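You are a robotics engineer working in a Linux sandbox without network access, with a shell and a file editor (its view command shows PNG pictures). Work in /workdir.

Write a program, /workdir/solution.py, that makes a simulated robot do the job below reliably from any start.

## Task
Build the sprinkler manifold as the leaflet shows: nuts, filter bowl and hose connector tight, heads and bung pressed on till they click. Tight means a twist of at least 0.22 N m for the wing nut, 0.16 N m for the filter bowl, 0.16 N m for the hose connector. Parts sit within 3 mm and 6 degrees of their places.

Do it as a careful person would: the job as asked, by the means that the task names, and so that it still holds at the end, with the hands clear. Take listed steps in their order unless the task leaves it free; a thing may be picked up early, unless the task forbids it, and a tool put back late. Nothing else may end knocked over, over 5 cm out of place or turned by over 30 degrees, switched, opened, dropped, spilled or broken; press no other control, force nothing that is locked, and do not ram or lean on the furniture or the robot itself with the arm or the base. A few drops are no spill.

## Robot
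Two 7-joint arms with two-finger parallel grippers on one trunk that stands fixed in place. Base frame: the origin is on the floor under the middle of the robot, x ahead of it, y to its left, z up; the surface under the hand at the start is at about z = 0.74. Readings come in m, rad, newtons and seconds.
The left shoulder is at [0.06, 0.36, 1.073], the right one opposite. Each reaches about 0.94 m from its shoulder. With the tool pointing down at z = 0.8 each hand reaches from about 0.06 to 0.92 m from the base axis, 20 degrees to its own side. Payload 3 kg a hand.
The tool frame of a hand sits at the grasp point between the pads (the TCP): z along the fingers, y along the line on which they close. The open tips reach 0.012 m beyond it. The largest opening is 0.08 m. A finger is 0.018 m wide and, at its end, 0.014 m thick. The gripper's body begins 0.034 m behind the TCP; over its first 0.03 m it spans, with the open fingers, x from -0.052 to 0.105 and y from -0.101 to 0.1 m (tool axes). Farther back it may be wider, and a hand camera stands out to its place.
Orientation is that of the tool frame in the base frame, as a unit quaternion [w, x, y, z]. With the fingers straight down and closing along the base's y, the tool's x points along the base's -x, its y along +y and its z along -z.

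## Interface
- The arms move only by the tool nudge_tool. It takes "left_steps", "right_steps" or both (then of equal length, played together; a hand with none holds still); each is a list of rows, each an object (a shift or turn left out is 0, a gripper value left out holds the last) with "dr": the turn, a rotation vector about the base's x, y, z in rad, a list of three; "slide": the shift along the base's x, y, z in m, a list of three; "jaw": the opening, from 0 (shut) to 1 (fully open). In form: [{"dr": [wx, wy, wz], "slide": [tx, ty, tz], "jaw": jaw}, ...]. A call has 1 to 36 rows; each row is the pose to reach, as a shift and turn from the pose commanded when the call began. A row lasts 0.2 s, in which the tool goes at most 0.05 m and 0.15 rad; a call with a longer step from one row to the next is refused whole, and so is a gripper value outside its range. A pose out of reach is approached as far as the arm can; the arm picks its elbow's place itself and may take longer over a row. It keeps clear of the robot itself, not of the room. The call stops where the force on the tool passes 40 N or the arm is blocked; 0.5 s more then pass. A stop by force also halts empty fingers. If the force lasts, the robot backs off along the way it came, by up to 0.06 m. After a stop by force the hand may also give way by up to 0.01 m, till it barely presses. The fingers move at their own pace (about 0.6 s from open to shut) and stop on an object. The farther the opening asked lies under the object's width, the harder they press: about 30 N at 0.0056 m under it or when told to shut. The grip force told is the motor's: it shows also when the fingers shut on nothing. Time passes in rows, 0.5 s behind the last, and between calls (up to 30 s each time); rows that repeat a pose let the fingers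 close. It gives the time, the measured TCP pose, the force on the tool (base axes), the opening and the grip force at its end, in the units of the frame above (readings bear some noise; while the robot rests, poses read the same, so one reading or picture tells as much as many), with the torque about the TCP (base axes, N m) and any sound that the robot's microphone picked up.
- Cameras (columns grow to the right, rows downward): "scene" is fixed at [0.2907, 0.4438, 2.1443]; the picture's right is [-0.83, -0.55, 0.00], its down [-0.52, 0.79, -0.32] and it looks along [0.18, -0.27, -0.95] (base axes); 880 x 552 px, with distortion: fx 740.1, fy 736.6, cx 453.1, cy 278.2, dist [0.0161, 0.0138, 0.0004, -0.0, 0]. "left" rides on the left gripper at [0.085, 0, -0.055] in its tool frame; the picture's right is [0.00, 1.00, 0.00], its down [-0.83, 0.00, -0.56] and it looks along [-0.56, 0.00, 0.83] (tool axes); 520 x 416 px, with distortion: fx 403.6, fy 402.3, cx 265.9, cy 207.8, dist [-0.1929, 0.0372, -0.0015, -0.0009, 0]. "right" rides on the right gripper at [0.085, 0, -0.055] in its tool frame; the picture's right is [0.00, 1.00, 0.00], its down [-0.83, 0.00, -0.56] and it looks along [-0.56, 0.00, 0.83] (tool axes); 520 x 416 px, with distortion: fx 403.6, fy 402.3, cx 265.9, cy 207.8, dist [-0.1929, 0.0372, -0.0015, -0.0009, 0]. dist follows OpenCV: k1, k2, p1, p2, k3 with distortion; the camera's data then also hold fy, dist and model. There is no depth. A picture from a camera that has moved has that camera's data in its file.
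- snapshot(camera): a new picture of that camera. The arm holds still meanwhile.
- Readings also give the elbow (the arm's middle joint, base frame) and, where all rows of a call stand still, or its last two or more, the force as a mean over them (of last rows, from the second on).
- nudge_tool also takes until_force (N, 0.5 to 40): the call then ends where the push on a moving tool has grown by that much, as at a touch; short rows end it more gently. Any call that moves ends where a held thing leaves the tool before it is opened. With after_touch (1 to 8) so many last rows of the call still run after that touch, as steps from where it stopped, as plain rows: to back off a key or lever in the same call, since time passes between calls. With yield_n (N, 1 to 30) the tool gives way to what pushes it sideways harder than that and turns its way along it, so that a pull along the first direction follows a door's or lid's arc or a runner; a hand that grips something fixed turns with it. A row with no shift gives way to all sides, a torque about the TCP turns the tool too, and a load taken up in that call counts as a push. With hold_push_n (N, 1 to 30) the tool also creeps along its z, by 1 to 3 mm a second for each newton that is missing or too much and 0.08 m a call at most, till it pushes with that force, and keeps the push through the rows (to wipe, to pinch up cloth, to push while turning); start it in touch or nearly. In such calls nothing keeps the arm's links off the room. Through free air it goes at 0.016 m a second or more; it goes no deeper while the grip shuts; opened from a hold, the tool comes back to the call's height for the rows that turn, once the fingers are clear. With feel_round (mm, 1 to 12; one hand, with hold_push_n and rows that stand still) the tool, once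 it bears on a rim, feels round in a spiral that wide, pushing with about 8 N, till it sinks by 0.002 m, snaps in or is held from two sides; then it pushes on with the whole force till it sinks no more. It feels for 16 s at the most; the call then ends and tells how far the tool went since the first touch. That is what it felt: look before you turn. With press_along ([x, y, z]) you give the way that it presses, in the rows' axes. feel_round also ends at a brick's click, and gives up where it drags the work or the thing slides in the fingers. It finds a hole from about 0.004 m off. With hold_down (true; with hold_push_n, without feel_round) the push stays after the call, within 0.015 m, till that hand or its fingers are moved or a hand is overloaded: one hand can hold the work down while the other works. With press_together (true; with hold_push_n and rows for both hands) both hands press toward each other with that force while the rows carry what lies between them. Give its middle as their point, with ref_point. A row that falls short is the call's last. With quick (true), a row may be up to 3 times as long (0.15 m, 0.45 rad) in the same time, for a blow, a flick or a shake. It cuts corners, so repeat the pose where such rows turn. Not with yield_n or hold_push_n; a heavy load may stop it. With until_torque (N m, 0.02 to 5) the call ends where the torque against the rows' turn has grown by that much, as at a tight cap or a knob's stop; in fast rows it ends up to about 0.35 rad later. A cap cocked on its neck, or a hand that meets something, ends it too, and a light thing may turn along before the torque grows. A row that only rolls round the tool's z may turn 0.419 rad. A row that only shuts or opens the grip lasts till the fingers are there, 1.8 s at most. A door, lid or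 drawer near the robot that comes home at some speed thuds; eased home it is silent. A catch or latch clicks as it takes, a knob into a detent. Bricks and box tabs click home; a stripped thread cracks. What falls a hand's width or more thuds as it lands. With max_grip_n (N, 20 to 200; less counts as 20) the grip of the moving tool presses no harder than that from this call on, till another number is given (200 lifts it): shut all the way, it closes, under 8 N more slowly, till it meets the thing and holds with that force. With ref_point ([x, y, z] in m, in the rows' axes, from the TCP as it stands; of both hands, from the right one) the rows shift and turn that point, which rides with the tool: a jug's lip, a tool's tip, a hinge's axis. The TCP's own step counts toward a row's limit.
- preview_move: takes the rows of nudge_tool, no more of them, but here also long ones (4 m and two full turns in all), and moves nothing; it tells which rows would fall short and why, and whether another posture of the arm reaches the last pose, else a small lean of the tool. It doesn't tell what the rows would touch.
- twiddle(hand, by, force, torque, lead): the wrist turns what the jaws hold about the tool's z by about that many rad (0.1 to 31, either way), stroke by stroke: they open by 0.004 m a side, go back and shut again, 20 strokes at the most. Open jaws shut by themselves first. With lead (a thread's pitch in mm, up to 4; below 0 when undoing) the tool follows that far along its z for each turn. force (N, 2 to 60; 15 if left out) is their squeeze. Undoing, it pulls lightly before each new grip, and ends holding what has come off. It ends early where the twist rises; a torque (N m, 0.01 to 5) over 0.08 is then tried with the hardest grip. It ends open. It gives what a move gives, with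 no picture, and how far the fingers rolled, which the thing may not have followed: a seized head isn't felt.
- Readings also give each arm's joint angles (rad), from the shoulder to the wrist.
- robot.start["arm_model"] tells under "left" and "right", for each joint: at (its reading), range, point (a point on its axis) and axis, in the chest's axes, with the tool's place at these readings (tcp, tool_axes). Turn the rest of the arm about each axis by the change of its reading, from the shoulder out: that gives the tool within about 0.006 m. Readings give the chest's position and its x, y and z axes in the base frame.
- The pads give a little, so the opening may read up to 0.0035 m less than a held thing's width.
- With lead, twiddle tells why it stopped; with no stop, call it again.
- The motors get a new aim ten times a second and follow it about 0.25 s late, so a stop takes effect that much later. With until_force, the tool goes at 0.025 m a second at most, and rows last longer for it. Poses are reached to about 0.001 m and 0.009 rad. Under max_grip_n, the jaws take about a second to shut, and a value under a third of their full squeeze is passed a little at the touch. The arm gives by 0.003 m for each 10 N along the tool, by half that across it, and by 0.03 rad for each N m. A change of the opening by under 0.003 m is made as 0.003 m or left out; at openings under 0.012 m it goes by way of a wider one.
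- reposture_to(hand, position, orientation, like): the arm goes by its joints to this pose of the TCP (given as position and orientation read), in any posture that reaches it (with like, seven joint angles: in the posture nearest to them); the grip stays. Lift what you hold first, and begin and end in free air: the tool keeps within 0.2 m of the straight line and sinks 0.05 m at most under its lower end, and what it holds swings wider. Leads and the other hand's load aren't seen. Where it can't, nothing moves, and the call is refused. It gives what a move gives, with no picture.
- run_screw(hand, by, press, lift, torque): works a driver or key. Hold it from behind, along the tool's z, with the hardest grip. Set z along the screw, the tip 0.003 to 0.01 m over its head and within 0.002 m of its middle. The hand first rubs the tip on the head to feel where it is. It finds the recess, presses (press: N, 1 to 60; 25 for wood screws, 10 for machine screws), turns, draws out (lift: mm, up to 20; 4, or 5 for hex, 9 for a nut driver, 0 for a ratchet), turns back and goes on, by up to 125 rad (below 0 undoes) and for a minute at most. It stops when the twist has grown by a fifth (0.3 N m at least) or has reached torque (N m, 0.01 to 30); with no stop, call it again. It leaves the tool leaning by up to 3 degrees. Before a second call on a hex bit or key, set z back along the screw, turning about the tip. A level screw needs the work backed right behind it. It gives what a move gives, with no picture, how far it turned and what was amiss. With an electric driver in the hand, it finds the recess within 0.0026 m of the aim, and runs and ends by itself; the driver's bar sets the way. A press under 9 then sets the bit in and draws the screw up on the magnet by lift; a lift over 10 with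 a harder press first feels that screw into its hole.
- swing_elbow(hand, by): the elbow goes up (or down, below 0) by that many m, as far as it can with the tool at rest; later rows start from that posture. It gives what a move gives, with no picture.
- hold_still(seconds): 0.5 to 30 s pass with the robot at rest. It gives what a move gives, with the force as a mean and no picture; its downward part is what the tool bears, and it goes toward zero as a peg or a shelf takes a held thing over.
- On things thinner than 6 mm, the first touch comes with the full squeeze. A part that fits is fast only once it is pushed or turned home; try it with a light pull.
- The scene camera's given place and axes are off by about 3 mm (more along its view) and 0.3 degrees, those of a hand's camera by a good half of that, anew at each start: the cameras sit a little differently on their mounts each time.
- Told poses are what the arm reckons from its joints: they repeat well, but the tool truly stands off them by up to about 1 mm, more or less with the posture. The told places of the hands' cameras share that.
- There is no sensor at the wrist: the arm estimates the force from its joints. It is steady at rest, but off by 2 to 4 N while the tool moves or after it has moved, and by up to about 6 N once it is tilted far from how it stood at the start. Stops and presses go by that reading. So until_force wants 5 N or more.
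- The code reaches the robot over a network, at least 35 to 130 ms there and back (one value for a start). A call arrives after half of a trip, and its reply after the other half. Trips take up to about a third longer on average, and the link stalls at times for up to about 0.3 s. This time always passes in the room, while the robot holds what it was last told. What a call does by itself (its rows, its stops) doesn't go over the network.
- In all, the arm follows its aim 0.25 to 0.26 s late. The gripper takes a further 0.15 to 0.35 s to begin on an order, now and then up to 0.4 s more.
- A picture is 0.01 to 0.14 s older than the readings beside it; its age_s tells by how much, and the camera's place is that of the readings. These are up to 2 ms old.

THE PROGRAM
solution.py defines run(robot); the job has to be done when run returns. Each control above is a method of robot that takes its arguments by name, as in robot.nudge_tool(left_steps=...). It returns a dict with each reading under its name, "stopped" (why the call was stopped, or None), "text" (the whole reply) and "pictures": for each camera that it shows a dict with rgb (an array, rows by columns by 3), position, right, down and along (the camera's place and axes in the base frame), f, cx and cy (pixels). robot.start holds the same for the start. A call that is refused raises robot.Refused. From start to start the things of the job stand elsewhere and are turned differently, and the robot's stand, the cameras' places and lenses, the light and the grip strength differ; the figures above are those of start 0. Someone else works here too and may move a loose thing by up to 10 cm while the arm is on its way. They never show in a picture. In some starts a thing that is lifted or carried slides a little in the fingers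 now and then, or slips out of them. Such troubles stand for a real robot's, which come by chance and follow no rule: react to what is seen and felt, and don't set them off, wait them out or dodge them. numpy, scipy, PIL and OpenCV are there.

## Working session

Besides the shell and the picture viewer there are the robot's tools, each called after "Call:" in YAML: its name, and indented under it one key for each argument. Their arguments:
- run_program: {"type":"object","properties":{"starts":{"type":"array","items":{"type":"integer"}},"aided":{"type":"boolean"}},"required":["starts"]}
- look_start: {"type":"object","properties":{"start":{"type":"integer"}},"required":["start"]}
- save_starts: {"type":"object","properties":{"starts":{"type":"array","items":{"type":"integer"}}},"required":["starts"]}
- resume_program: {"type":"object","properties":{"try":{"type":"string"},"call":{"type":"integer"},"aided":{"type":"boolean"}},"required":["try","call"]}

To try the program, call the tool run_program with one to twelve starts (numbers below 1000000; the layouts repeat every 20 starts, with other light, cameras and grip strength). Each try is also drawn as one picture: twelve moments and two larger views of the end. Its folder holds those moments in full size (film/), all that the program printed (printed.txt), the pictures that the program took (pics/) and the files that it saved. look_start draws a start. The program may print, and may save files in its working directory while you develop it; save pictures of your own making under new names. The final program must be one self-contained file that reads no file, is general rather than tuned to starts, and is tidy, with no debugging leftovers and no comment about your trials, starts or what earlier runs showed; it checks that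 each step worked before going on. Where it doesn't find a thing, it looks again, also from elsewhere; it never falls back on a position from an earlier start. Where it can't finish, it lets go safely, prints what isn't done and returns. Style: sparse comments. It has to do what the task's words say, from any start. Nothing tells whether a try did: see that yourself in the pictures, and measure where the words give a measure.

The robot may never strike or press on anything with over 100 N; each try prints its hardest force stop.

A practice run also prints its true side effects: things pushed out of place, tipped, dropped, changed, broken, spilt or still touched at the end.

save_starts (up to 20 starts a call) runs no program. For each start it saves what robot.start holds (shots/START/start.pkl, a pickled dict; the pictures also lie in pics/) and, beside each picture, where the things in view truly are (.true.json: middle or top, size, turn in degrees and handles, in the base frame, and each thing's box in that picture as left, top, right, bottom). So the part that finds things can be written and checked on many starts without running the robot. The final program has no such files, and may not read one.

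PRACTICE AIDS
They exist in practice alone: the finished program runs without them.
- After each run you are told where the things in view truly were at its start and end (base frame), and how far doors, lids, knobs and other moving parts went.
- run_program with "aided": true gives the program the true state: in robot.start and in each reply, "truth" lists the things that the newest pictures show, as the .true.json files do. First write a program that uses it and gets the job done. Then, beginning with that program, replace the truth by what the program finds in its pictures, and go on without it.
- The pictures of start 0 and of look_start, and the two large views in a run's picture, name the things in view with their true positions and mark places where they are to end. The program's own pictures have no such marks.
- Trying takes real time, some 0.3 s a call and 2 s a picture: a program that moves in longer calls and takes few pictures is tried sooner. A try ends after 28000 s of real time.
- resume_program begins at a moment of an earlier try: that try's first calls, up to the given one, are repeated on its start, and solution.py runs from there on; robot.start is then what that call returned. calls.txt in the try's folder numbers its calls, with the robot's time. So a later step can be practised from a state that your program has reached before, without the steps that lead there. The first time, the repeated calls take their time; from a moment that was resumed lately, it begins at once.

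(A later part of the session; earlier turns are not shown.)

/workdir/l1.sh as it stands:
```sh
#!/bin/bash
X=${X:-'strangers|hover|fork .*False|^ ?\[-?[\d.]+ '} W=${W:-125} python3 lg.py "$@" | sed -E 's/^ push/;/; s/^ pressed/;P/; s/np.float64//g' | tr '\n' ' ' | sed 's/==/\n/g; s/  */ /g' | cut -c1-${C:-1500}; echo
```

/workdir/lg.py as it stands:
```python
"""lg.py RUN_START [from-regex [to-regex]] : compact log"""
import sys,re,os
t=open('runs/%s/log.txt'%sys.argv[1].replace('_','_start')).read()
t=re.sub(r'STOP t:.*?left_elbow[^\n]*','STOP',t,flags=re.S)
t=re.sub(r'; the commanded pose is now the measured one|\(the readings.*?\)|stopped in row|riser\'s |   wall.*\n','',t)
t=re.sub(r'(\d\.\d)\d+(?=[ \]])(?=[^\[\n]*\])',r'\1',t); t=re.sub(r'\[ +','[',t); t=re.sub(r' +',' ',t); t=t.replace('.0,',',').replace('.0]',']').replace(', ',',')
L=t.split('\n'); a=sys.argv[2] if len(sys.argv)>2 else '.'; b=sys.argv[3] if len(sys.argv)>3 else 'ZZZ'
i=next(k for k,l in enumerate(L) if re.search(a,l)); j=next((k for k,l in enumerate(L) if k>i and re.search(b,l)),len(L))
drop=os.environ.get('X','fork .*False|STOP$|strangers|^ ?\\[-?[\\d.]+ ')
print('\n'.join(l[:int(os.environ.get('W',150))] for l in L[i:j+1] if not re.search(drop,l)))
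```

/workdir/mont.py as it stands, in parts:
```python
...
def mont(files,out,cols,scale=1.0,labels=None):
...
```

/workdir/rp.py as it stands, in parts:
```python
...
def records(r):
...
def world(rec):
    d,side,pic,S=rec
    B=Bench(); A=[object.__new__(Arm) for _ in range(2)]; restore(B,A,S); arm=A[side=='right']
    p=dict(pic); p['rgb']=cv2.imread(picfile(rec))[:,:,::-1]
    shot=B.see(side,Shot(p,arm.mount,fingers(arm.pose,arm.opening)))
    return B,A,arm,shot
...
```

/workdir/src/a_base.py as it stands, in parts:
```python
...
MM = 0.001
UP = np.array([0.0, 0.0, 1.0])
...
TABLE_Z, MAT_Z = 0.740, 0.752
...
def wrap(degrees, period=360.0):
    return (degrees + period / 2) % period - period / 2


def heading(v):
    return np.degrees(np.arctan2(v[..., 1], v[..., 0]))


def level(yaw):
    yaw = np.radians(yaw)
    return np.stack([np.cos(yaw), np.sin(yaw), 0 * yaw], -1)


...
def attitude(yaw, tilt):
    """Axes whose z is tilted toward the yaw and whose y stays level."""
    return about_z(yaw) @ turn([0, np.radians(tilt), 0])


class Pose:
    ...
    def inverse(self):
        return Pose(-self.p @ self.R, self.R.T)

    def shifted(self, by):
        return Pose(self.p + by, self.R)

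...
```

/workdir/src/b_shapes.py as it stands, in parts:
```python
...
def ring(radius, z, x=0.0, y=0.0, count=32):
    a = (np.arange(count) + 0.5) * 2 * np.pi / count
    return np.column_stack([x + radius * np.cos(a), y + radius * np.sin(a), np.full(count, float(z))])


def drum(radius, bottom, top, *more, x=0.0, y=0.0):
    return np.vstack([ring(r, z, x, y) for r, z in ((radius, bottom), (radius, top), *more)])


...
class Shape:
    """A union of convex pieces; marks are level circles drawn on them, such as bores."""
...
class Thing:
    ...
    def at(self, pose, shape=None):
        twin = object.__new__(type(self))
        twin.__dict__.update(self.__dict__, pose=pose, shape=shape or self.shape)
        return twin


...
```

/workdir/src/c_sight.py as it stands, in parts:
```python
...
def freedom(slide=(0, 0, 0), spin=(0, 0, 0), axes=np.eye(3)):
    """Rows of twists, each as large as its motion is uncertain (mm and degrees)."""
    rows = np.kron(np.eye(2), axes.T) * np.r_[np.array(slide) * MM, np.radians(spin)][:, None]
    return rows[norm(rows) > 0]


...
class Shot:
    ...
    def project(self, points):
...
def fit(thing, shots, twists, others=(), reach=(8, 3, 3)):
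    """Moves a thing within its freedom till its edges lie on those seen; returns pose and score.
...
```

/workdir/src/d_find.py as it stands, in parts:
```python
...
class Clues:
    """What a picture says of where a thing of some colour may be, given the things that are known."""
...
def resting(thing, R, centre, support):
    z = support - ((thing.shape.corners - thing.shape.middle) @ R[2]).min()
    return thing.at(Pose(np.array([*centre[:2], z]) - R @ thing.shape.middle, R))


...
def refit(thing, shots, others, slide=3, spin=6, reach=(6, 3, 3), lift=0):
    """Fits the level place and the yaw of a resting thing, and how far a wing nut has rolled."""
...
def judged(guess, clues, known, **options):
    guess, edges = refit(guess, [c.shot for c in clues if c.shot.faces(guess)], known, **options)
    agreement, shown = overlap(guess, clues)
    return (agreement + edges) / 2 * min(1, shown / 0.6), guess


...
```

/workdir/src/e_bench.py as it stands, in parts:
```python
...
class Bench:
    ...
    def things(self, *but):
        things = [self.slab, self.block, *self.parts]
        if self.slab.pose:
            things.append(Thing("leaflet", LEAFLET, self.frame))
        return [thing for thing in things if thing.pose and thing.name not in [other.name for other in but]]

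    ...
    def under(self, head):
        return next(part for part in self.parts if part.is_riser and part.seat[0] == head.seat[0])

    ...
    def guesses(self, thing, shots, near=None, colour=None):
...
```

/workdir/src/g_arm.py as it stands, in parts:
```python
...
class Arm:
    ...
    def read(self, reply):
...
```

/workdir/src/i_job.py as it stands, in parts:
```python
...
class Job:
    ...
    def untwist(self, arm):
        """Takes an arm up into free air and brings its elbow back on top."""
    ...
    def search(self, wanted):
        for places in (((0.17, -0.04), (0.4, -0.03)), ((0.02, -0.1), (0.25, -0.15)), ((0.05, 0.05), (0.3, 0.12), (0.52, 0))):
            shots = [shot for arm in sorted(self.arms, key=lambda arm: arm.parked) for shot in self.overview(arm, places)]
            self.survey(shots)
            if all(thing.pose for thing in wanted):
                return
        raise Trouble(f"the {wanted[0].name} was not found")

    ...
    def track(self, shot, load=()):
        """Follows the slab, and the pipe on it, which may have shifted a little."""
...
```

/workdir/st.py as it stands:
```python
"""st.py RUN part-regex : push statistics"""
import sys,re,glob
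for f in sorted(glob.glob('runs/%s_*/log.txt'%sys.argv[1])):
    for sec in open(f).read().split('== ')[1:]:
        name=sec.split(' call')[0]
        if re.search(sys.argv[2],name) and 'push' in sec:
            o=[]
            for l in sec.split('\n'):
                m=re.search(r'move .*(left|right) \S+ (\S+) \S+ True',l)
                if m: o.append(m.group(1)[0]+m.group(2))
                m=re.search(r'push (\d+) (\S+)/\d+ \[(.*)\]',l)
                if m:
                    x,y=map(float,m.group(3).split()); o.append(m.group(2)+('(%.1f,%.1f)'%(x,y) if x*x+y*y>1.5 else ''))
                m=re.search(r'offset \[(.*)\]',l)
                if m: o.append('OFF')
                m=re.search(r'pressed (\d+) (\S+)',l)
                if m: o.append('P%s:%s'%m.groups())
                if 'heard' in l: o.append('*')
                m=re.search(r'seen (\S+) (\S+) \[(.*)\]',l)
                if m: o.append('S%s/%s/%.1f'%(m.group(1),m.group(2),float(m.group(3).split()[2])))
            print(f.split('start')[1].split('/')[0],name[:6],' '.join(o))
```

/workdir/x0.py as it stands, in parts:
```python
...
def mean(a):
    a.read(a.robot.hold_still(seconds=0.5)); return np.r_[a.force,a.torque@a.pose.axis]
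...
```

View /workdir/v/a.png

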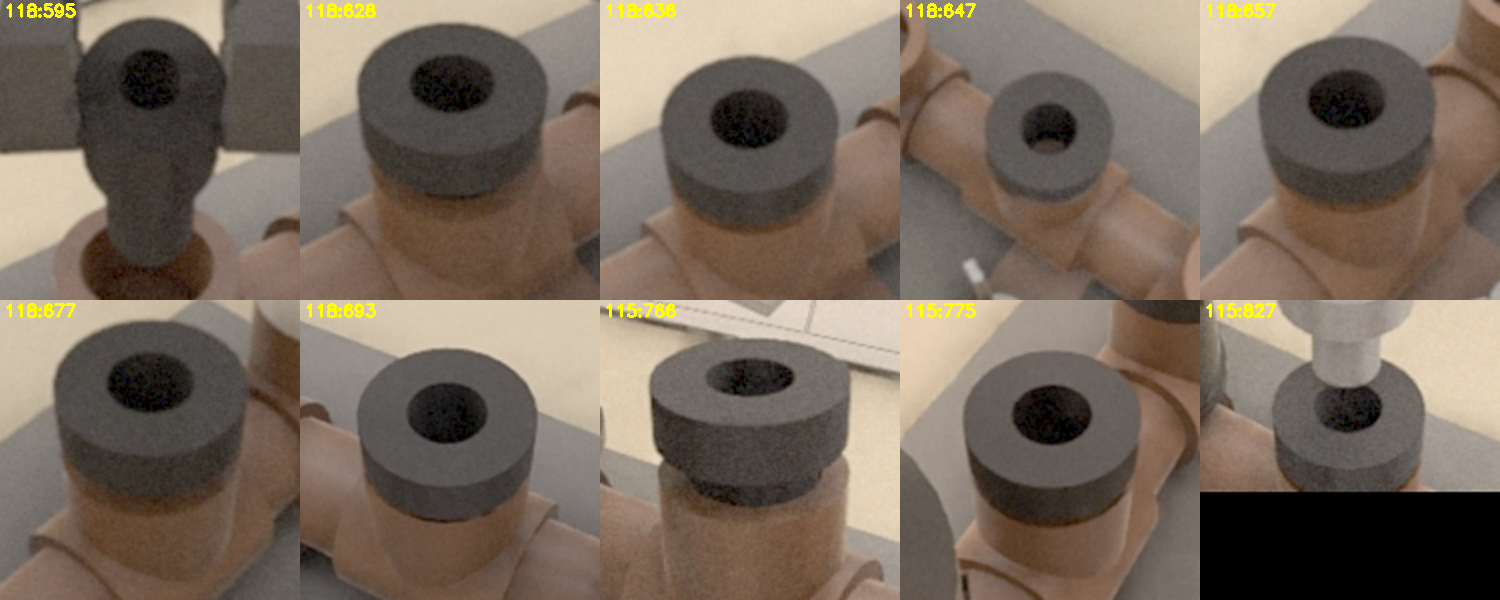

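```bash
cd /workdir; python3 st.py 042 'head$' | cut -c1-200;  C=1300 X='strangers|hover|hold' ./l1.sh 042_117 "== blue" '== red'
```

```text
113 green  r30/10 3.2 5.3 * 9.7 S0.7/0.97/-0.4
113 blue h r30/0 4.0 5.8 * 10.1 S0.68/0.95/0.3
113 red he l-15/0 4.1 5.4 * 10.1(1.7,-0.7) S0.68/0.95/2.2 P20:-0.33 P27:-0.33 P34:-0.33 S0.79/0.94/2.8 P20:-0.65 P27:-0.35 P34:-0.25 S0.78/0.89/2.4 S0.88/0.93/6.9 S0.84/0.92/4.9 P20:-0.4 P27:-0.2 P34:
114 green  r30/10 3.8(1.1,0.6) 5.2 * 7.3(0.8,1.6) S0.69/0.95/1.9 P20:-0.74 P27:-1.14 P34:-1.44 S0.64/0.92/1.4 P20:-0.76 P27:-1.06 P34:-1.16 S0.65/0.93/1.1
114 blue h r165/-10 4.1 5.6 * 9.9 S0.77/0.9/1.4 P20:-1.03 P27:-1.13 P34:-1.43 S0.64/0.98/-0.7
114 red he r30/20 0.5 0.7 OFF 0.6 0.7 OFF 3.2 4.9 6.0 * 10.3 S0.71/0.66/0.7
116 green  r45/0 3.7 4.9 * 9.7 S0.69/0.93/1.2
116 blue h r30/0 3.9 5.6 * 9.5 S0.73/0.92/0.5
116 red he r45/10 3.6 5.3 * 9.5 S0.63/0.91/0.3
117 green  r15/0 3.9 4.9 * 9.6(0.9,1.8) S0.7/0.94/0.9
117 blue h r15/0 3.7 5.7 * 9.7(0.7,1.2) S0.69/0.95/2.0 P20:0.26 P27:0.16 P34:-0.34 S0.75/0.95/2.3 P20:0.13 P27:-0.07 P34:-0.47 S0.76/0.94/2.3 S0.83/0.97/5.0 S0.84/0.96/4.8 P20:0.08 P27:0.18 P34:-0.42 
117 red he r180/-10 4.4 5.5(1.4,0.6) * 9.8(1.7,-0.1) S0.75/0.91/2.4 P20:0.09 P27:-0.01 P34:-0.41 S0.69/0.98/-1.6
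118 green  r30/0 4.4 5.5 * 10.1 S0.72/0.98/0.5
118 blue h r-45/-10 3.6 5.1 * 10.0 S0.76/0.95/2.7 P20:-0.9 P27:-1.3 P34:-1.6 S0.72/0.9/1.8 P20:-1.27 P27:-1.37 P34:-1.57 S0.73/0.93/1.2
118 red he r30/10 1.0 1.1 1.2 OFF 0.8 0.8 OFF 4.8 5.9 * 9.6 S0.68/0.96/-0.3
119 green  r45/-10 4.2(1.0,0.8) 5.7 * 10.3(0.9,1.1) S0.67/0.94/3.7 P20:-0.97 P27:-0.87 P34:-1.07 S0.77/0.97/0.9
119 blue h l-30/0 3.4 5.1 * 9.4 S0.63/0.86/1.4 P20:-0.31 P27:-0.61 P34:-0.71 S0.75/0.88/2.1 P20:-0.67 P27:-0.67 P34:-0.57 S0.77/0.93/1.9 S0.86/0.95/6.5 S0.81/0.94/4.5 P20:-0.9 P27:-1.1 P34:-1.6 S0.72/
119 red he r30/0 4.3 5.6 * 10.4 S0.71/0.94/0.1
120 green  l-30/0 4.0 5.2 * 10.2 S0.75/0.95/2.2 P20:-0.8 P27:-0.8 P34:-1.0 S0.75/0.97/2.8 P20:-1.34 P27:-1.14 P34:-1.24 S0.74/0.94/2.8 S0.81/0.97/5.0 S0.81/0.97/5.0 P20:-0.56 P27:-0.96 P34:-0.86 S0.8/
120 blue h l-30/0 3.8 5.3 * 10.1 S0.72/0.94/0.7
120 red he r30/0 3.9 6.0(1.2,0.9) * 10.1 S0.59/0.94/1.7 P20:-0.79 P27:-0.89 P34:-0.99 S0.81/0.98/1.0
121 green  l-15/10 3.4 5.1 * 9.8(1.4,-0.3) S0.71/0.91/1.9 P20:-1.29 P27:-1.49 P34:-1.49 S0.66/0.94/1.3 P20:-1.37 P27:-1.47 P34:-1.67 S0.72/0.95/0.7
121 blue h r120/-10 4.5 5.8 * 10.1 S0.71/0.94/2.8 P20:-1.12 P27:-1.42 P34:-1.52 S0.73/0.95/1.6 P20:-1.25 P27:-1.55 P34:-1.75 S0.73/0.94/0.6
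121 red he l-15/0 3.5 5.1 * 8.7 S0.75/0.99/0.7

 blue head call 847 t 1850.8 cpu 90 [850][852] inspect blue head [(0.85,0,0,[313,-91,13])] move blue head right 0/0 15/0 8.3 True 0 [858] picked 0.61 24.2 [-0.1 -0.2 -0.6] riser 0.69 [-0.3 0.0 57.3 ] ; 7 3.7/9 [0.7 0.4] ; 13 5.7/9 [0.5 0.4] heard snap 1887.5 ; 20 9.7/9 [0.6 1.2] [868] riser 0.75 [-1.9 -0.1 57.2] seen 0.69 0.95 [0.3 0.1 1.9] -5.3 0.0 ;P 20 0.26 ;P 27 0.16 ;P 34 -0.34 [875] riser 0.77 [-1.8 0.0 57.2] seen 0.75 0.95 [-0.1 -0.2 2.2] -5.27 0.0 ;P 20 0.13 ;P 27 -0.07 ;P 34 -0.47 [882] riser 0.75 [-1.9 -0.1 57.2] seen 0.76 0.94 [-0.1 -0.1 2.2] -5.26 0.0 !! the blue head is not right down call 882 [885] riser 0.65 [-1.9 -0.6 57.2] seen 0.83 0.97 [-0.4 -0.3 5] -5.34 0.0 [887] riser 0.75 [-1.7 -0.7 57.2] seen 0.84 0.96 [-0.5 -0.3 4.8 ] -5.37 0.0 ;P 20 0.08 ;P 27 0.18 ;P 34 -0.42 [894] riser 0.74 [-2.0 0.4 57.2] seen 0.73 0.86 [-0.2 -0.0 2.3] -5.29 0.0 ;P 20 0.15 ;P 27 0.25 ;P 34 0.15 [901] riser 0.71 [-1.8 0.6 57.2] seen 0.77 0.89 [-0.2 -0.0 3.1] -5.28 0.0 !! the blue head is not right down call 901 [903] riser 0.65 [-1.5 -0.5 57.2] seen 0.86 0.96 [-0.6 -0.1 4.5] -5.33 0.0 [905] riser 0.67 [-1.7 -0.4 57.2] seen 0.83 0.96 [-0.5 -0.3 4.7] -5.33 0.0 ;P 20 -0.09 ;P 27 -0.09 ;P 34 -0.59 [912] riser 0.69 [-1.5 -0.5 57.2] seen 0.75 0.89 [0.2 0.1 1.8] -5.33 0.0 ;P 20 0.01 ;P 27 0.
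 red head call 955 t 2115.0 cpu 99 
```

```bash
cd /workdir; cat > q3.py <<'E'
from rp import *
import re
for f in sorted(glob.glob('runs/042*/log.txt'))+['runs/041_start109/log.txt']:
    s=open(f).read(); R=records(f.split('/')[1]); o=[]
    for sec in s.split('== ')[1:]:
        name=sec.split(' call')[0]
        if 'head' not in name: continue
        for k in re.findall(r"\[(\d+)\](?:  track[^\n]*\n)?(?:  riser[^\n]*\n)?  seen",sec)[:5]:
            B,A,arm,shot=world(R[int(k)]); J=object.__new__(Job); J.bench,J.arms=B,A
            part=next(p for p in B.parts if p.name==name); J.track(shot); r=B.under(part); r.pose=B.goal(r)
            goal,others=B.goal(part),B.things(part)
            tw=np.vstack([freedom((0,0,2)),freedom((.5,.5,0))])
            pose,score=max([fit(part.at(goal.shifted(l*MM*UP)),[shot],tw,others,(9,3,3)) for l in (0,3,6,10)],key=lambda p:p[1])
            o.append('%s%.2f/%.1f'%(name[0],score,(pose.p-goal.p)[2]*1000))
    print(f.split('/')[1],' '.join(o),flush=True)
E
./py q3.py | grep -v track
```

```text
042_start113 g0.68/0.0 b0.69/-0.3 r0.70/-0.4 r0.80/0.8 r0.78/0.8 r0.89/2.3 r0.86/0.9
042_start114 g0.70/-0.1 g0.67/-1.2 g0.67/-1.1 b0.79/-0.2 b0.62/-0.0 r0.69/-1.0
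042_start115 
042_start116 g0.67/-0.4 b0.74/-0.6 r0.65/-0.6
042_start117 g0.67/0.6 b0.70/-0.6 b0.73/-0.3 b0.75/-0.5 b0.85/0.7 b0.86/0.6 r0.78/-0.5 r0.63/-0.2
042_start118 g0.72/-0.5 b0.76/-1.0 b0.72/-0.6 b0.73/-0.7 r0.68/-0.1
042_start119 g0.71/-0.0 g0.77/1.3 b0.62/2.2 b0.72/4.9 b0.76/3.7 b0.85/5.4 b0.81/5.0 r0.70/0.2
042_start120 g0.77/-0.5 g0.76/-0.2 g0.75/-0.2 g0.82/1.9 g0.82/0.7 b0.71/-0.7 r0.65/-0.4 r0.80/0.9
042_start121 g0.71/-0.9 g0.67/-0.9 g0.72/-0.6 b0.73/-0.1 b0.73/0.8 b0.73/-0.1 r0.74/0.8
042_start122 
041_start109 g0.72/0.8 b0.73/-0.8 r0.76/1.3
```

```bash
cd /workdir; grep -B1 'not where' runs/042_start11[379]/log.txt | cut -c1-170; ./py rp.py 042_start115 347,349,449,451 '' 0 rc; ./py - <<'E'
import cv2
a=cv2.imread('v/a.png'); print(a.shape)
E
```

```text
runs/042_start113/log.txt-[444][446] inspect bung []
runs/042_start113/log.txt:!! the bung is not where it was call 446
--
runs/042_start117/log.txt-[79]  hover 0.08 [0. 1.] [-0.1   0.29  0.05]
runs/042_start117/log.txt:!! the left wing nut is not where it was call 79
--
runs/042_start119/log.txt-[564][566] inspect medium riser's grommet []
runs/042_start119/log.txt:!! the medium riser's grommet is not where it was call 566
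(1248, 1560, 3)
```

View /workdir/v/a.png

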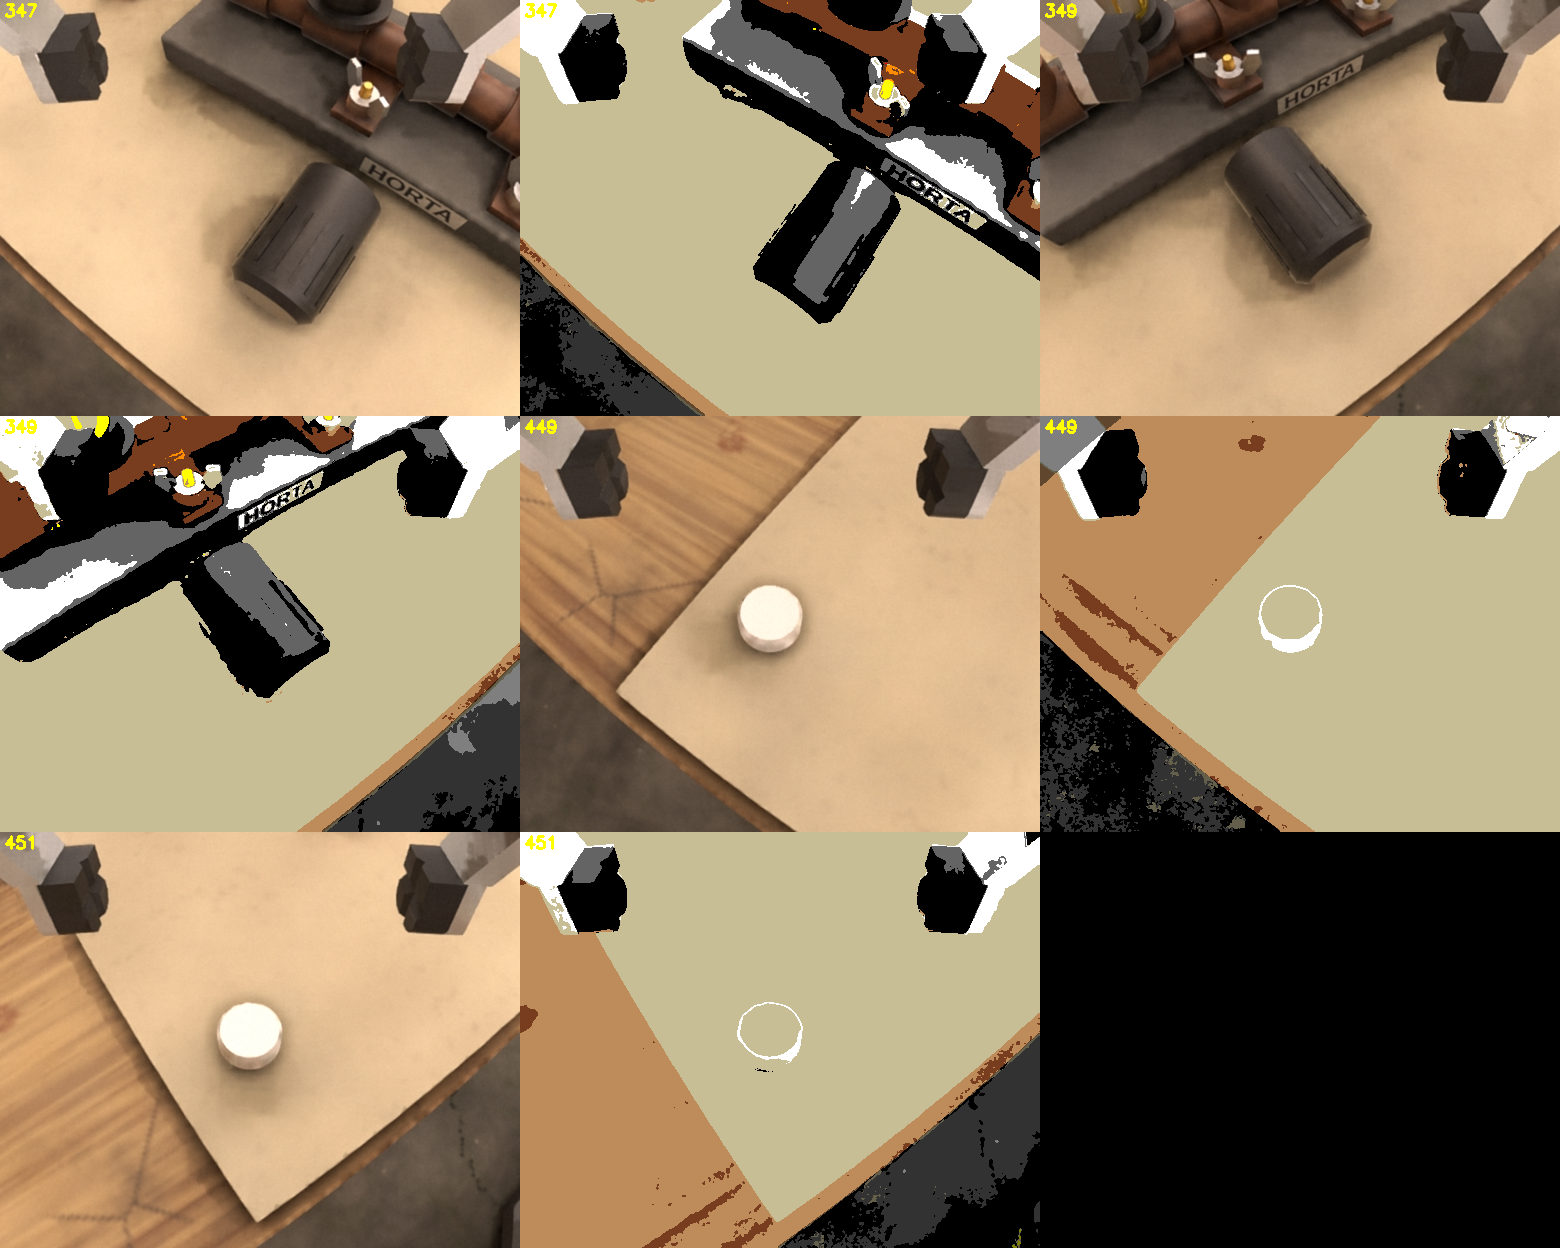

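```bash
cd /workdir; cat > insp.py <<'E'
from rp import *
import re
def inspects(runs,name_re):
    for f in sorted(glob.glob('runs/%s/log.txt'%runs)):
        L=re.findall(r"\[(\d+)\](?:  untwist[^\n]*\n)*\[(\d+)\] inspect ([^\[]*) (\[.*)",open(f).read())
        L=[l for l in L if re.search(name_re,l[2])]
        if not L: continue
        R=records(f.split('/')[1])
        for a,b,name,res in L:
            B,A,arm,s2=world(R[int(b)]); s1=world(R[int(a)])[3]
            m=re.match(r'\[\(([\d.]+), (\d+), (-?\d+)',res)
            yield f.split('start')[1][:3]+':'+b,B,next(p for p in B.parts if p.name==name),[s1,s2],m and tuple(map(float,m.groups()))
E
cat > q2.py <<'E'
from insp import *
ims=[];lab=[]
for tag,B,p,shots,res in inspects('04[12]*','bowl'):
    if res and res[1]!=90: continue
    g=B.guesses(p,shots,p.centre,'dim')[0][1]; known=B.things(p); o=[]
    for col in ('black','dim'):
        cl=[Clues(s,col,known) for s in shots]
        for dy in (0,180):
            s,h=judged(resting(g,attitude(g.pose.yaw+dy,90),g.centre,g.bottom),cl,known); o.append('%.2f(e%.2f)'%(s,refit(h,shots,known,1,1)[1]))
    print(tag,res,'prior',round(wrap(p.pose.yaw)),'dim',round(wrap(g.pose.yaw)),*o,flush=True)
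    if tag[:3] in('122','115','118','105'):
      for s in shots:
        x,y=s.project(g.centre).astype(int); ims.append(cv2.resize((255*(s.rgb[y-95:y+95,x-95:x+95,::-1][::-1,::-1]/255.)**.6).astype(np.uint8),(260,260))); lab.append(tag)
mont(ims[:18],'v/a.png',6,1,lab)
E
./py q2.py
```

```text
103:325 (0.86, 90.0, 42.0) prior 43 dim 42 0.86(e0.81) 0.68(e0.48) 0.85(e0.81) 0.67(e0.48)
104:314 (0.78, 90.0, -214.0) prior 146 dim 146 0.78(e0.69) 0.73(e0.59) 0.77(e0.69) 0.71(e0.59)
105:333 (0.78, 90.0, -192.0) prior 168 dim 168 0.78(e0.65) 0.69(e0.55) 0.75(e0.65) 0.66(e0.55)
105:338 (0.79, 90.0, -192.0) prior 168 dim 168 0.79(e0.68) 0.70(e0.56) 0.77(e0.68) 0.67(e0.56)
105:353 (0.8, 90.0, -138.0) prior -138 dim -138 0.81(e0.71) 0.67(e0.46) 0.79(e0.71) 0.66(e0.46)
106:313 (0.87, 90.0, -216.0) prior 144 dim 144 0.87(e0.81) 0.73(e0.64) 0.87(e0.81) 0.73(e0.64)
107:331 (0.8, 90.0, -178.0) prior -178 dim -178 0.79(e0.66) 0.75(e0.60) 0.77(e0.66) 0.72(e0.60)
107:346 (0.83, 90.0, -180.0) prior 180 dim -180 0.82(e0.74) 0.67(e0.45) 0.81(e0.74) 0.65(e0.45)
108:441 (0.81, 90.0, -86.0) prior -86 dim -86 0.81(e0.74) 0.69(e0.53) 0.79(e0.74) 0.67(e0.53)
109:330 (0.85, 90.0, -152.0) prior -152 dim -152 0.85(e0.77) 0.70(e0.51) 0.84(e0.77) 0.69(e0.51)
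110:351 (0.78, 90.0, -152.0) prior -152 dim -152 0.78(e0.66) 0.72(e0.46) 0.77(e0.66) 0.70(e0.46)
110:366 (0.79, 90.0, -185.0) prior 175 dim 175 0.80(e0.67) 0.67(e0.44) 0.78(e0.67) 0.66(e0.44)
111:343 (0.78, 90.0, -4.0) prior -3 dim -4 0.80(e0.68) 0.76(e0.63) 0.78(e0.68) 0.74(e0.63)
111:358 (0.81, 90.0, -181.0) prior 180 dim 179 0.81(e0.72) 0.64(e0.42) 0.79(e0.72) 0.63(e0.42)
112:333 (0.81, 90.0, 54.0) prior 56 dim 53 0.79(e0.66) 0.70(e0.54) 0.77(e0.66) 0.68(e0.54)
112:348 (0.85, 90.0, -179.0) prior -179 dim -179 0.85(e0.78) 0.66(e0.42) 0.84(e0.78) 0.65(e0.42)
113:314 (0.79, 90.0, -184.0) prior 176 dim 176 0.79(e0.69) 0.75(e0.58) 0.78(e0.69) 0.74(e0.58)
113:329 (0.74, 90.0, 6.0) prior -174 dim 6 0.75(e0.56) 0.69(e0.47) 0.72(e0.56) 0.66(e0.47)
113:345 (0.78, 90.0, 5.0) prior -175 dim 5 0.78(e0.65) 0.74(e0.60) 0.76(e0.65) 0.72(e0.60)
113:360 (0.8, 90.0, -175.0) prior -174 dim -175 0.80(e0.69) 0.64(e0.42) 0.78(e0.69) 0.63(e0.42)
114:192 (0.81, 90.0, -1.0) prior -1 dim -1 0.81(e0.70) 0.76(e0.61) 0.81(e0.70) 0.76(e0.61)
115:334 (0.79, 90.0, -161.0) prior -161 dim -161 0.79(e0.69) 0.72(e0.53) 0.77(e0.69) 0.70(e0.53)
115:349 (0.49, 90.0, 0.0) prior 180 dim 0 0.49(e0.46) 0.42(e0.34) 0.48(e0.46) 0.41(e0.34)
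115:365 (0.76, 90.0, -180.0) prior -180 dim 180 0.77(e0.62) 0.66(e0.43) 0.74(e0.62) 0.64(e0.43)
116:328 (0.88, 90.0, -224.0) prior 136 dim 136 0.88(e0.82) 0.71(e0.63) 0.87(e0.82) 0.70(e0.63)
117:341 (0.78, 90.0, -174.0) prior -174 dim -173 0.78(e0.72) 0.64(e0.55) 0.78(e0.72) 0.63(e0.55)
118:351 (0.84, 90.0, -166.0) prior -165 dim -166 0.84(e0.72) 0.77(e0.61) 0.82(e0.72) 0.74(e0.61)
118:366 (0.78, 90.0, -178.0) prior -178 dim -178 0.78(e0.64) 0.66(e0.41) 0.76(e0.64) 0.64(e0.41)
119:318 (0.79, 90.0, 37.0) prior 37 dim 37 0.79(e0.73) 0.71(e0.61) 0.76(e0.73) 0.69(e0.61)
120:335 (0.78, 90.0, -3.0) prior -3 dim -3 0.79(e0.67) 0.76(e0.63) 0.77(e0.67) 0.74(e0.63)
121:337 (0.77, 90.0, -216.0) prior 144 dim 144 0.77(e0.64) 0.71(e0.54) 0.74(e0.64) 0.69(e0.54)
122:331 (0.83, 90.0, -139.0) prior -139 dim -139 0.83(e0.73) 0.71(e0.52) 0.80(e0.73) 0.69(e0.52)
122:346 (0.74, 90.0, 5.0) prior -175 dim 5 0.74(e0.56) 0.66(e0.43) 0.71(e0.56) 0.63(e0.43)
```

View /workdir/v/a.png

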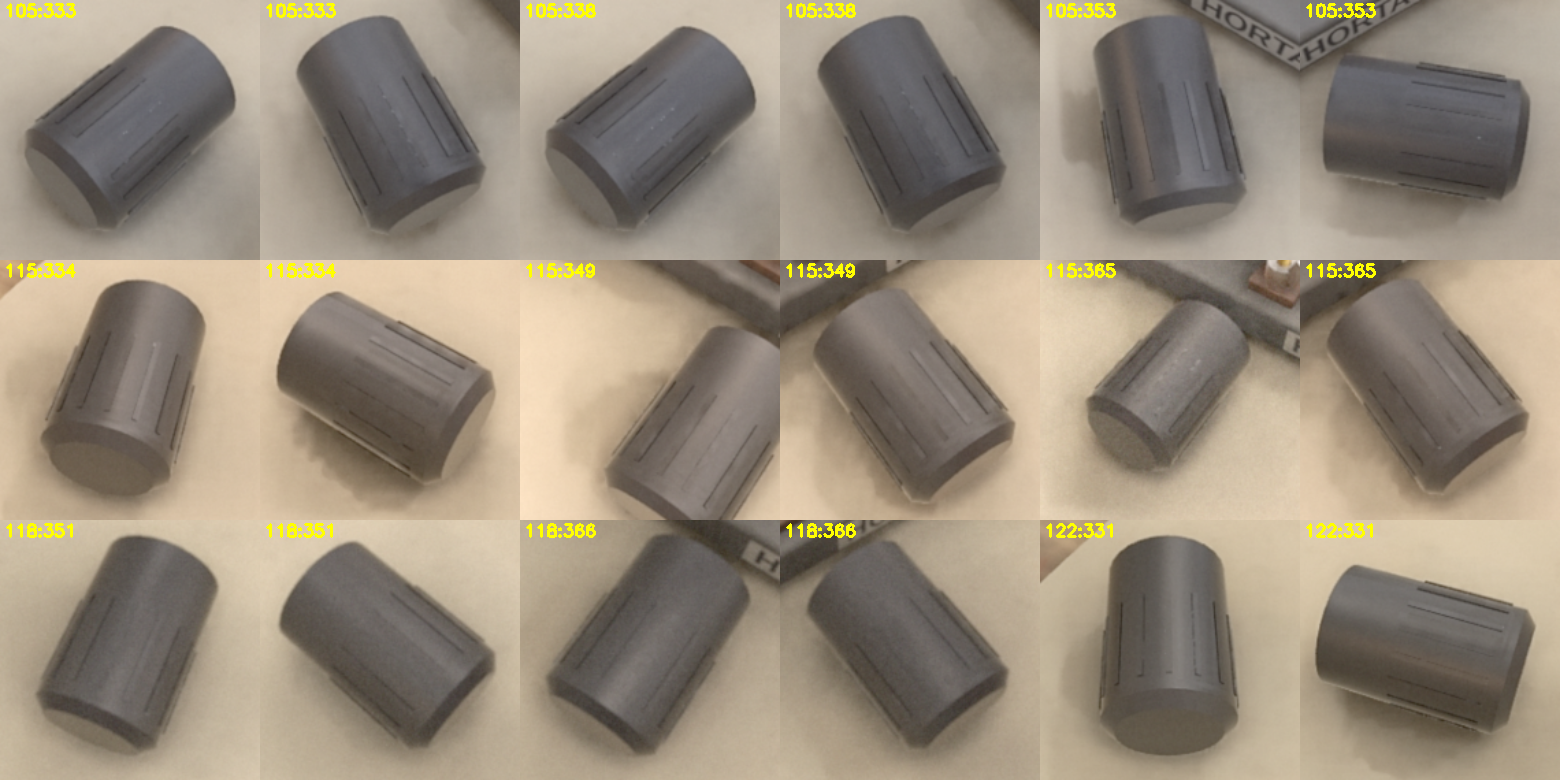

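```bash
cd /workdir; cat > q2.py <<'E'
from insp import *
D=[]
for tag,B,p,shots,res in inspects('04[12]*','bowl'):
    if res and res[1]!=90: continue
    D.append((tag,B,p,shots))
def model(r,rr,zc,rt,h=64,ri=17.3):
    return Shape(drum(r,0,26,(rr,30),(rr,zc),(rt,h)),marks=[(ring(ri,0),-1)])
def best(p,shots,known,yaw,c):
    return max((refit(resting(p,attitude(yaw,90),c+o*MM*level(yaw),MAT_Z),shots,known) for o in (-5,0,5)),key=lambda a:a[1])
G=[]
for tag,B,p,shots in D:
    g=B.guesses(p,shots,p.centre)[0][1]; yaw=g.pose.yaw+180*(abs(wrap(g.pose.yaw-p.pose.yaw))>90)
    G.append(best(p,shots,B.things(p),yaw,g.centre)[0])
for args in [(21,21,60,17),(20,21,60,17),(20,20,60,16),(20,20,61,17),(20,21,61,17),(20,20,61,17,64,16.5),(20,20,61,17,64,18),(19.5,20.5,61,17),(20,20.5,60.5,16.5)]:
    S=model(*args); r=[]
    for (tag,B,p,shots),g in zip(D,G):
        q=p.at(g.pose,S); r.append([best(q,shots,B.things(p),g.pose.yaw+dy,g.centre)[1] for dy in (0,180)])
    r=np.array(r); print(args,r.mean(0).round(3),np.sort(r[:,0]-r[:,1])[:9].round(2),flush=True)
E
./py q2.py
```

```text
(21, 21, 60, 17) [0.695 0.584] [-0.06 -0.01  0.03  0.05  0.05  0.06  0.07  0.07  0.08]
(20, 21, 60, 17) [0.69  0.564] [0.01 0.01 0.02 0.03 0.05 0.07 0.08 0.08 0.08]
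(20, 20, 60, 16) [0.628 0.548] [-0.04 -0.04  0.02  0.02  0.02  0.02  0.04  0.04  0.04]
(20, 20, 61, 17) [0.584 0.53 ] [-0.03 -0.03 -0.02 -0.02 -0.02 -0.01 -0.   -0.    0.  ]
(20, 21, 61, 17) [0.642 0.583] [-0.06 -0.05 -0.04 -0.03 -0.02 -0.01  0.    0.01  0.01]
(20, 20, 61, 17, 64, 16.5) [0.584 0.529] [-0.03 -0.03 -0.02 -0.02 -0.01 -0.    0.    0.    0.01]
(20, 20, 61, 17, 64, 18) [0.582 0.533] [-0.04 -0.03 -0.02 -0.02 -0.02 -0.01 -0.01 -0.   -0.  ]
(19.5, 20.5, 61, 17) [0.615 0.558] [-0.04 -0.02 -0.01 -0.01  0.    0.01  0.01  0.02  0.04]
(20, 20.5, 60.5, 16.5) [0.645 0.563] [-0.03 -0.01 -0.01 -0.    0.03  0.03  0.04  0.05  0.05]
```

```bash
cd /workdir; cat > q5.py <<'E'
exec(open('q2.py').read().split('for args in')[0])
def ribbing(bowl,shot,low):
    toward=heading(bowl.pose.inverse()(shot.pose.p))
    points=0.0205*level(toward+np.arange(-60,61))+np.arange(low,low+18)[:,None,None]*MM*UP
    profile=cv2.remap(np.sqrt(shot.rgb.mean(2,dtype=np.float32)),shot.project(bowl.pose(points)).astype(np.float32),None,cv2.INTER_LINEAR).mean(0)
    return np.abs(profile-gaussian_filter1d(profile,3)).mean()
print([ (tag,round(float(sum(ribbing(g,s,38) for s in shots)/sum(ribbing(g,s,8) for s in shots)),1)) for (tag,B,p,shots),g in zip(D,G)])
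for args in [(20.5,21,60,16),(20.5,21,59,16),(20,21,59,16),(20.5,21.5,59,16),(20.5,21,58,15),(20.5,21,59,16,64,18),(20.5,21,59,16,64,16.6)]:
    S=model(*args); r=[]
    for (tag,B,p,shots),g in zip(D,G):
        q=p.at(g.pose,S); r.append([best(q,shots,B.things(p),g.pose.yaw+dy,g.centre)[1] for dy in (0,180)])
    r=np.array(r); print(args,r.mean(0).round(3),np.sort(r[:,0]-r[:,1])[:9].round(2),flush=True)
E
./py q5.py
```

```text
[('103:325', 4.1), ('104:314', 4.0), ('105:333', 5.0), ('105:338', 5.0), ('105:353', 3.8), ('106:313', 3.3), ('107:331', 4.7), ('107:346', 5.3), ('108:441', 7.4), ('109:330', 4.9), ('110:351', 3.4), ('110:366', 4.7), ('111:343', 4.0), ('111:358', 4.0), ('112:333', 4.4), ('112:348', 6.2), ('113:314', 6.2), ('113:329', 5.6), ('113:345', 0.2), ('113:360', 5.7), ('114:192', 4.7), ('115:334', 3.8), ('115:349', 2.9), ('115:365', 4.0), ('116:328', 3.5), ('117:341', 4.9), ('118:351', 3.2), ('118:366', 2.8), ('119:318', 6.0), ('120:335', 7.6), ('121:337', 3.2), ('122:331', 3.9), ('122:346', 5.6)]
(20.5, 21, 60, 16) [0.698 0.59 ] [-0.02 -0.02  0.01  0.02  0.04  0.05  0.06  0.07  0.07]
(20.5, 21, 59, 16) [0.63  0.576] [-0.15 -0.03 -0.01 -0.    0.    0.01  0.02  0.03  0.03]
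(20, 21, 59, 16) [0.627 0.564] [-0.05 -0.02 -0.02 -0.01 -0.01  0.01  0.01  0.01  0.03]
(20.5, 21.5, 59, 16) [0.644 0.581] [-0.14 -0.08 -0.03 -0.02 -0.02  0.    0.01  0.01  0.02]
(20.5, 21, 58, 15) [0.606 0.581] [-0.19 -0.05 -0.05 -0.02 -0.02 -0.02 -0.02 -0.01 -0.01]
(20.5, 21, 59, 16, 64, 18) [0.627 0.578] [-0.1  -0.03 -0.01 -0.   -0.    0.01  0.01  0.01  0.02]
(20.5, 21, 59, 16, 64, 16.6) [0.632 0.574] [-0.17 -0.02 -0.01  0.01  0.01  0.02  0.03  0.04  0.04]
```

```bash
cd /workdir; for n in 115 118; do grep -B3 -A5 'did not find' runs/042_start$n/log.txt | cut -c1-130; done; C=900 X=strangers ./l1.sh 042_119 '== medium g' '== long'; C=1200 X='strangers|fork' ./l1.sh 042_114 '== left' '== right'
```

```text
  fork 147.0 1.18 -50.0 False -0.18 [-0.5 -1.2  0.4]
  fork 147.0 0.98 -50.0 False -0.08 [ 0.6 -1.6  1.1]
  fork 147.0 0.58 -50.0 False -0.26 [ 4.5 -9.4 12.7]
!! the fingers did not find the right wing nut's wings call 290
[293]  seen 0.7 0.39 [-0.01  0.01  0.03] -23.89 0.0
 spin left {'lean': 19} 70.0 -140.0
[296]  track 0.67 [ 0.23 -1.32  0.35] -0.14
  seen 0.79 0.39 [0.05 0.1  0.17] -23.37 0.0
  fork 66.63 0.72 33.71 True -0.41 [ 0.6  0.  -0.2]
  fork 147.0 0.91 -50.0 False -0.09 [-0.1  1.3 -1.1]
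  fork 147.0 0.11 -50.0 False -0.08 [ 0.8  0.8 -1.6]
  fork 147.0 -0.19 -50.0 False -0.22 [ 4.3 -4.4 12.2]
!! the fingers did not find the right wing nut's wings call 308
[311]  seen 0.72 0.51 [ 0.12 -0.14  0.5 ] -19.58 0.0
 spin right {'lean': 19} 155.0 -55.0
[313]  seen 0.61 0.48 [ 0.21 -0.22  0.14] -20.26 0.0
  fork 69.74 -0.5 44.81 True -0.15 [ 1.2  0.7 -1. ]
  STOP stopped in row 3 (right hand): the held thing left the tool; the commanded pose is now the [ 0.68  0.06  0.81 60.25 19.04  

 medium grommet call 548 t 1327.1 cpu 76 [551][553] inspect medium grommet [(0.91,0,0,[368,-32,11])] move medium grommet right 30/0 45/0 7.89 True 0 [556] hover 0.85 [1. 1.] [-0.4 0.7 0] !! the medium grommet is not in the grip (0.0 mm) call 559 [564][566] inspect medium grommet [] !! the medium grommet is not where it was call 566 [569][571] inspect medium grommet [(0.93,0,0,[410,-121,11])] [324.4 -106.9 10. ]] [574][576][579][581] survey: missing [] weak [] move medium grommet right 0/-10 45/-10 7.47 True 0 [584] hover 0.87 [1. 1.] [0.0 0.0 0] [588] picked 0.73 18.7 [0.4 -0.3 0.5] [590] hold 0.69 [-0.1 0.1 -0.1] 0.71 [0.0 0.1 -0.3 ] 0.36 [0.9 0.7] track 0.68 [0.7 -0.8 0.1] -0.1 ; 7 1.6/13 [0.7 0.3] [595] hold 0.7 [0.2 -0.2 0.1] 0.69 [0.2 -0.2 0.1] 0.24 [1. 0.7] offset [-1 0] ; 7 3.7/13 [-0.0 0.3] ; 13 5.7/13 [0.3 0.6] ; 20 15.0/13 [1.9 1.2] [603] seen 0.63 0.86 [0.0 -0.2 6.3 ] 1.64 0.0
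 long grommet call 611 t 1456.2 cpu 87 


 left wing nut call 46 t 125.5 cpu 40 [49][51] inspect left wing nut [(0.71,90,-92,[-379,-157,7])] move left wing nut left 87/10 -90/-45 3.72 False 35 [53] hover 0.71 [0.6 1. ] [-0.1 0.3 0.1] [57] picked 0.75 32.8 [0.0 -0.0 -0.4 ] !! the left wing nut slipped out of the hand call 58 [62][64][67][69] survey: missing [] weak [] [71][74] inspect left wing nut [(0.67,0,-242,[-122,-138,9])] move left wing nut left -62/0 0/0 7.01 True 0 [76] hover 0.71 [0.5 1. ] [0.6 -0.1 0.1] [80] picked 0.66 32.8 [-0.2 0.1 0.3] [82] hold 0.83 [-0.1 0.2 -0.1 ] 0.83 [0.2 0.2 -0.3] 0.04 [0.5 0.8] stud 0.86 [-0.3 0.0 0. ] ; 7 10.6/16 [0.2 0] spin left {'lean': 10} 70.0 -140.0 [90] seen 0.83 0.67 [-0.0 0.1 6] -180.41 0.0 STOP 3 (left hand): the held thing left the tool; the commanded pose is now the [0.7 0.0 0.8 -127.8 9.6 0.1] [0.7 0.0 0.8 -1 STOP 3 (left hand): the held thing left the tool; the commanded pose is now the [0.7 0.0 0.8 45.6 10. -0.4 ] [0.7 0.0 0.8 52 STOP 3 (left hand): the held thing left the tool; the commanded pose is now the [0.7 0.0 0.8 44.9 10.2 -0.3] [0.7 0.0 0.8 53 [183] seen 0.74 0.35 [0.0 -0.0 -0.1 ] -36.28 0.0 
 right wing nut call 183 t 417.0 cpu 52 
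```

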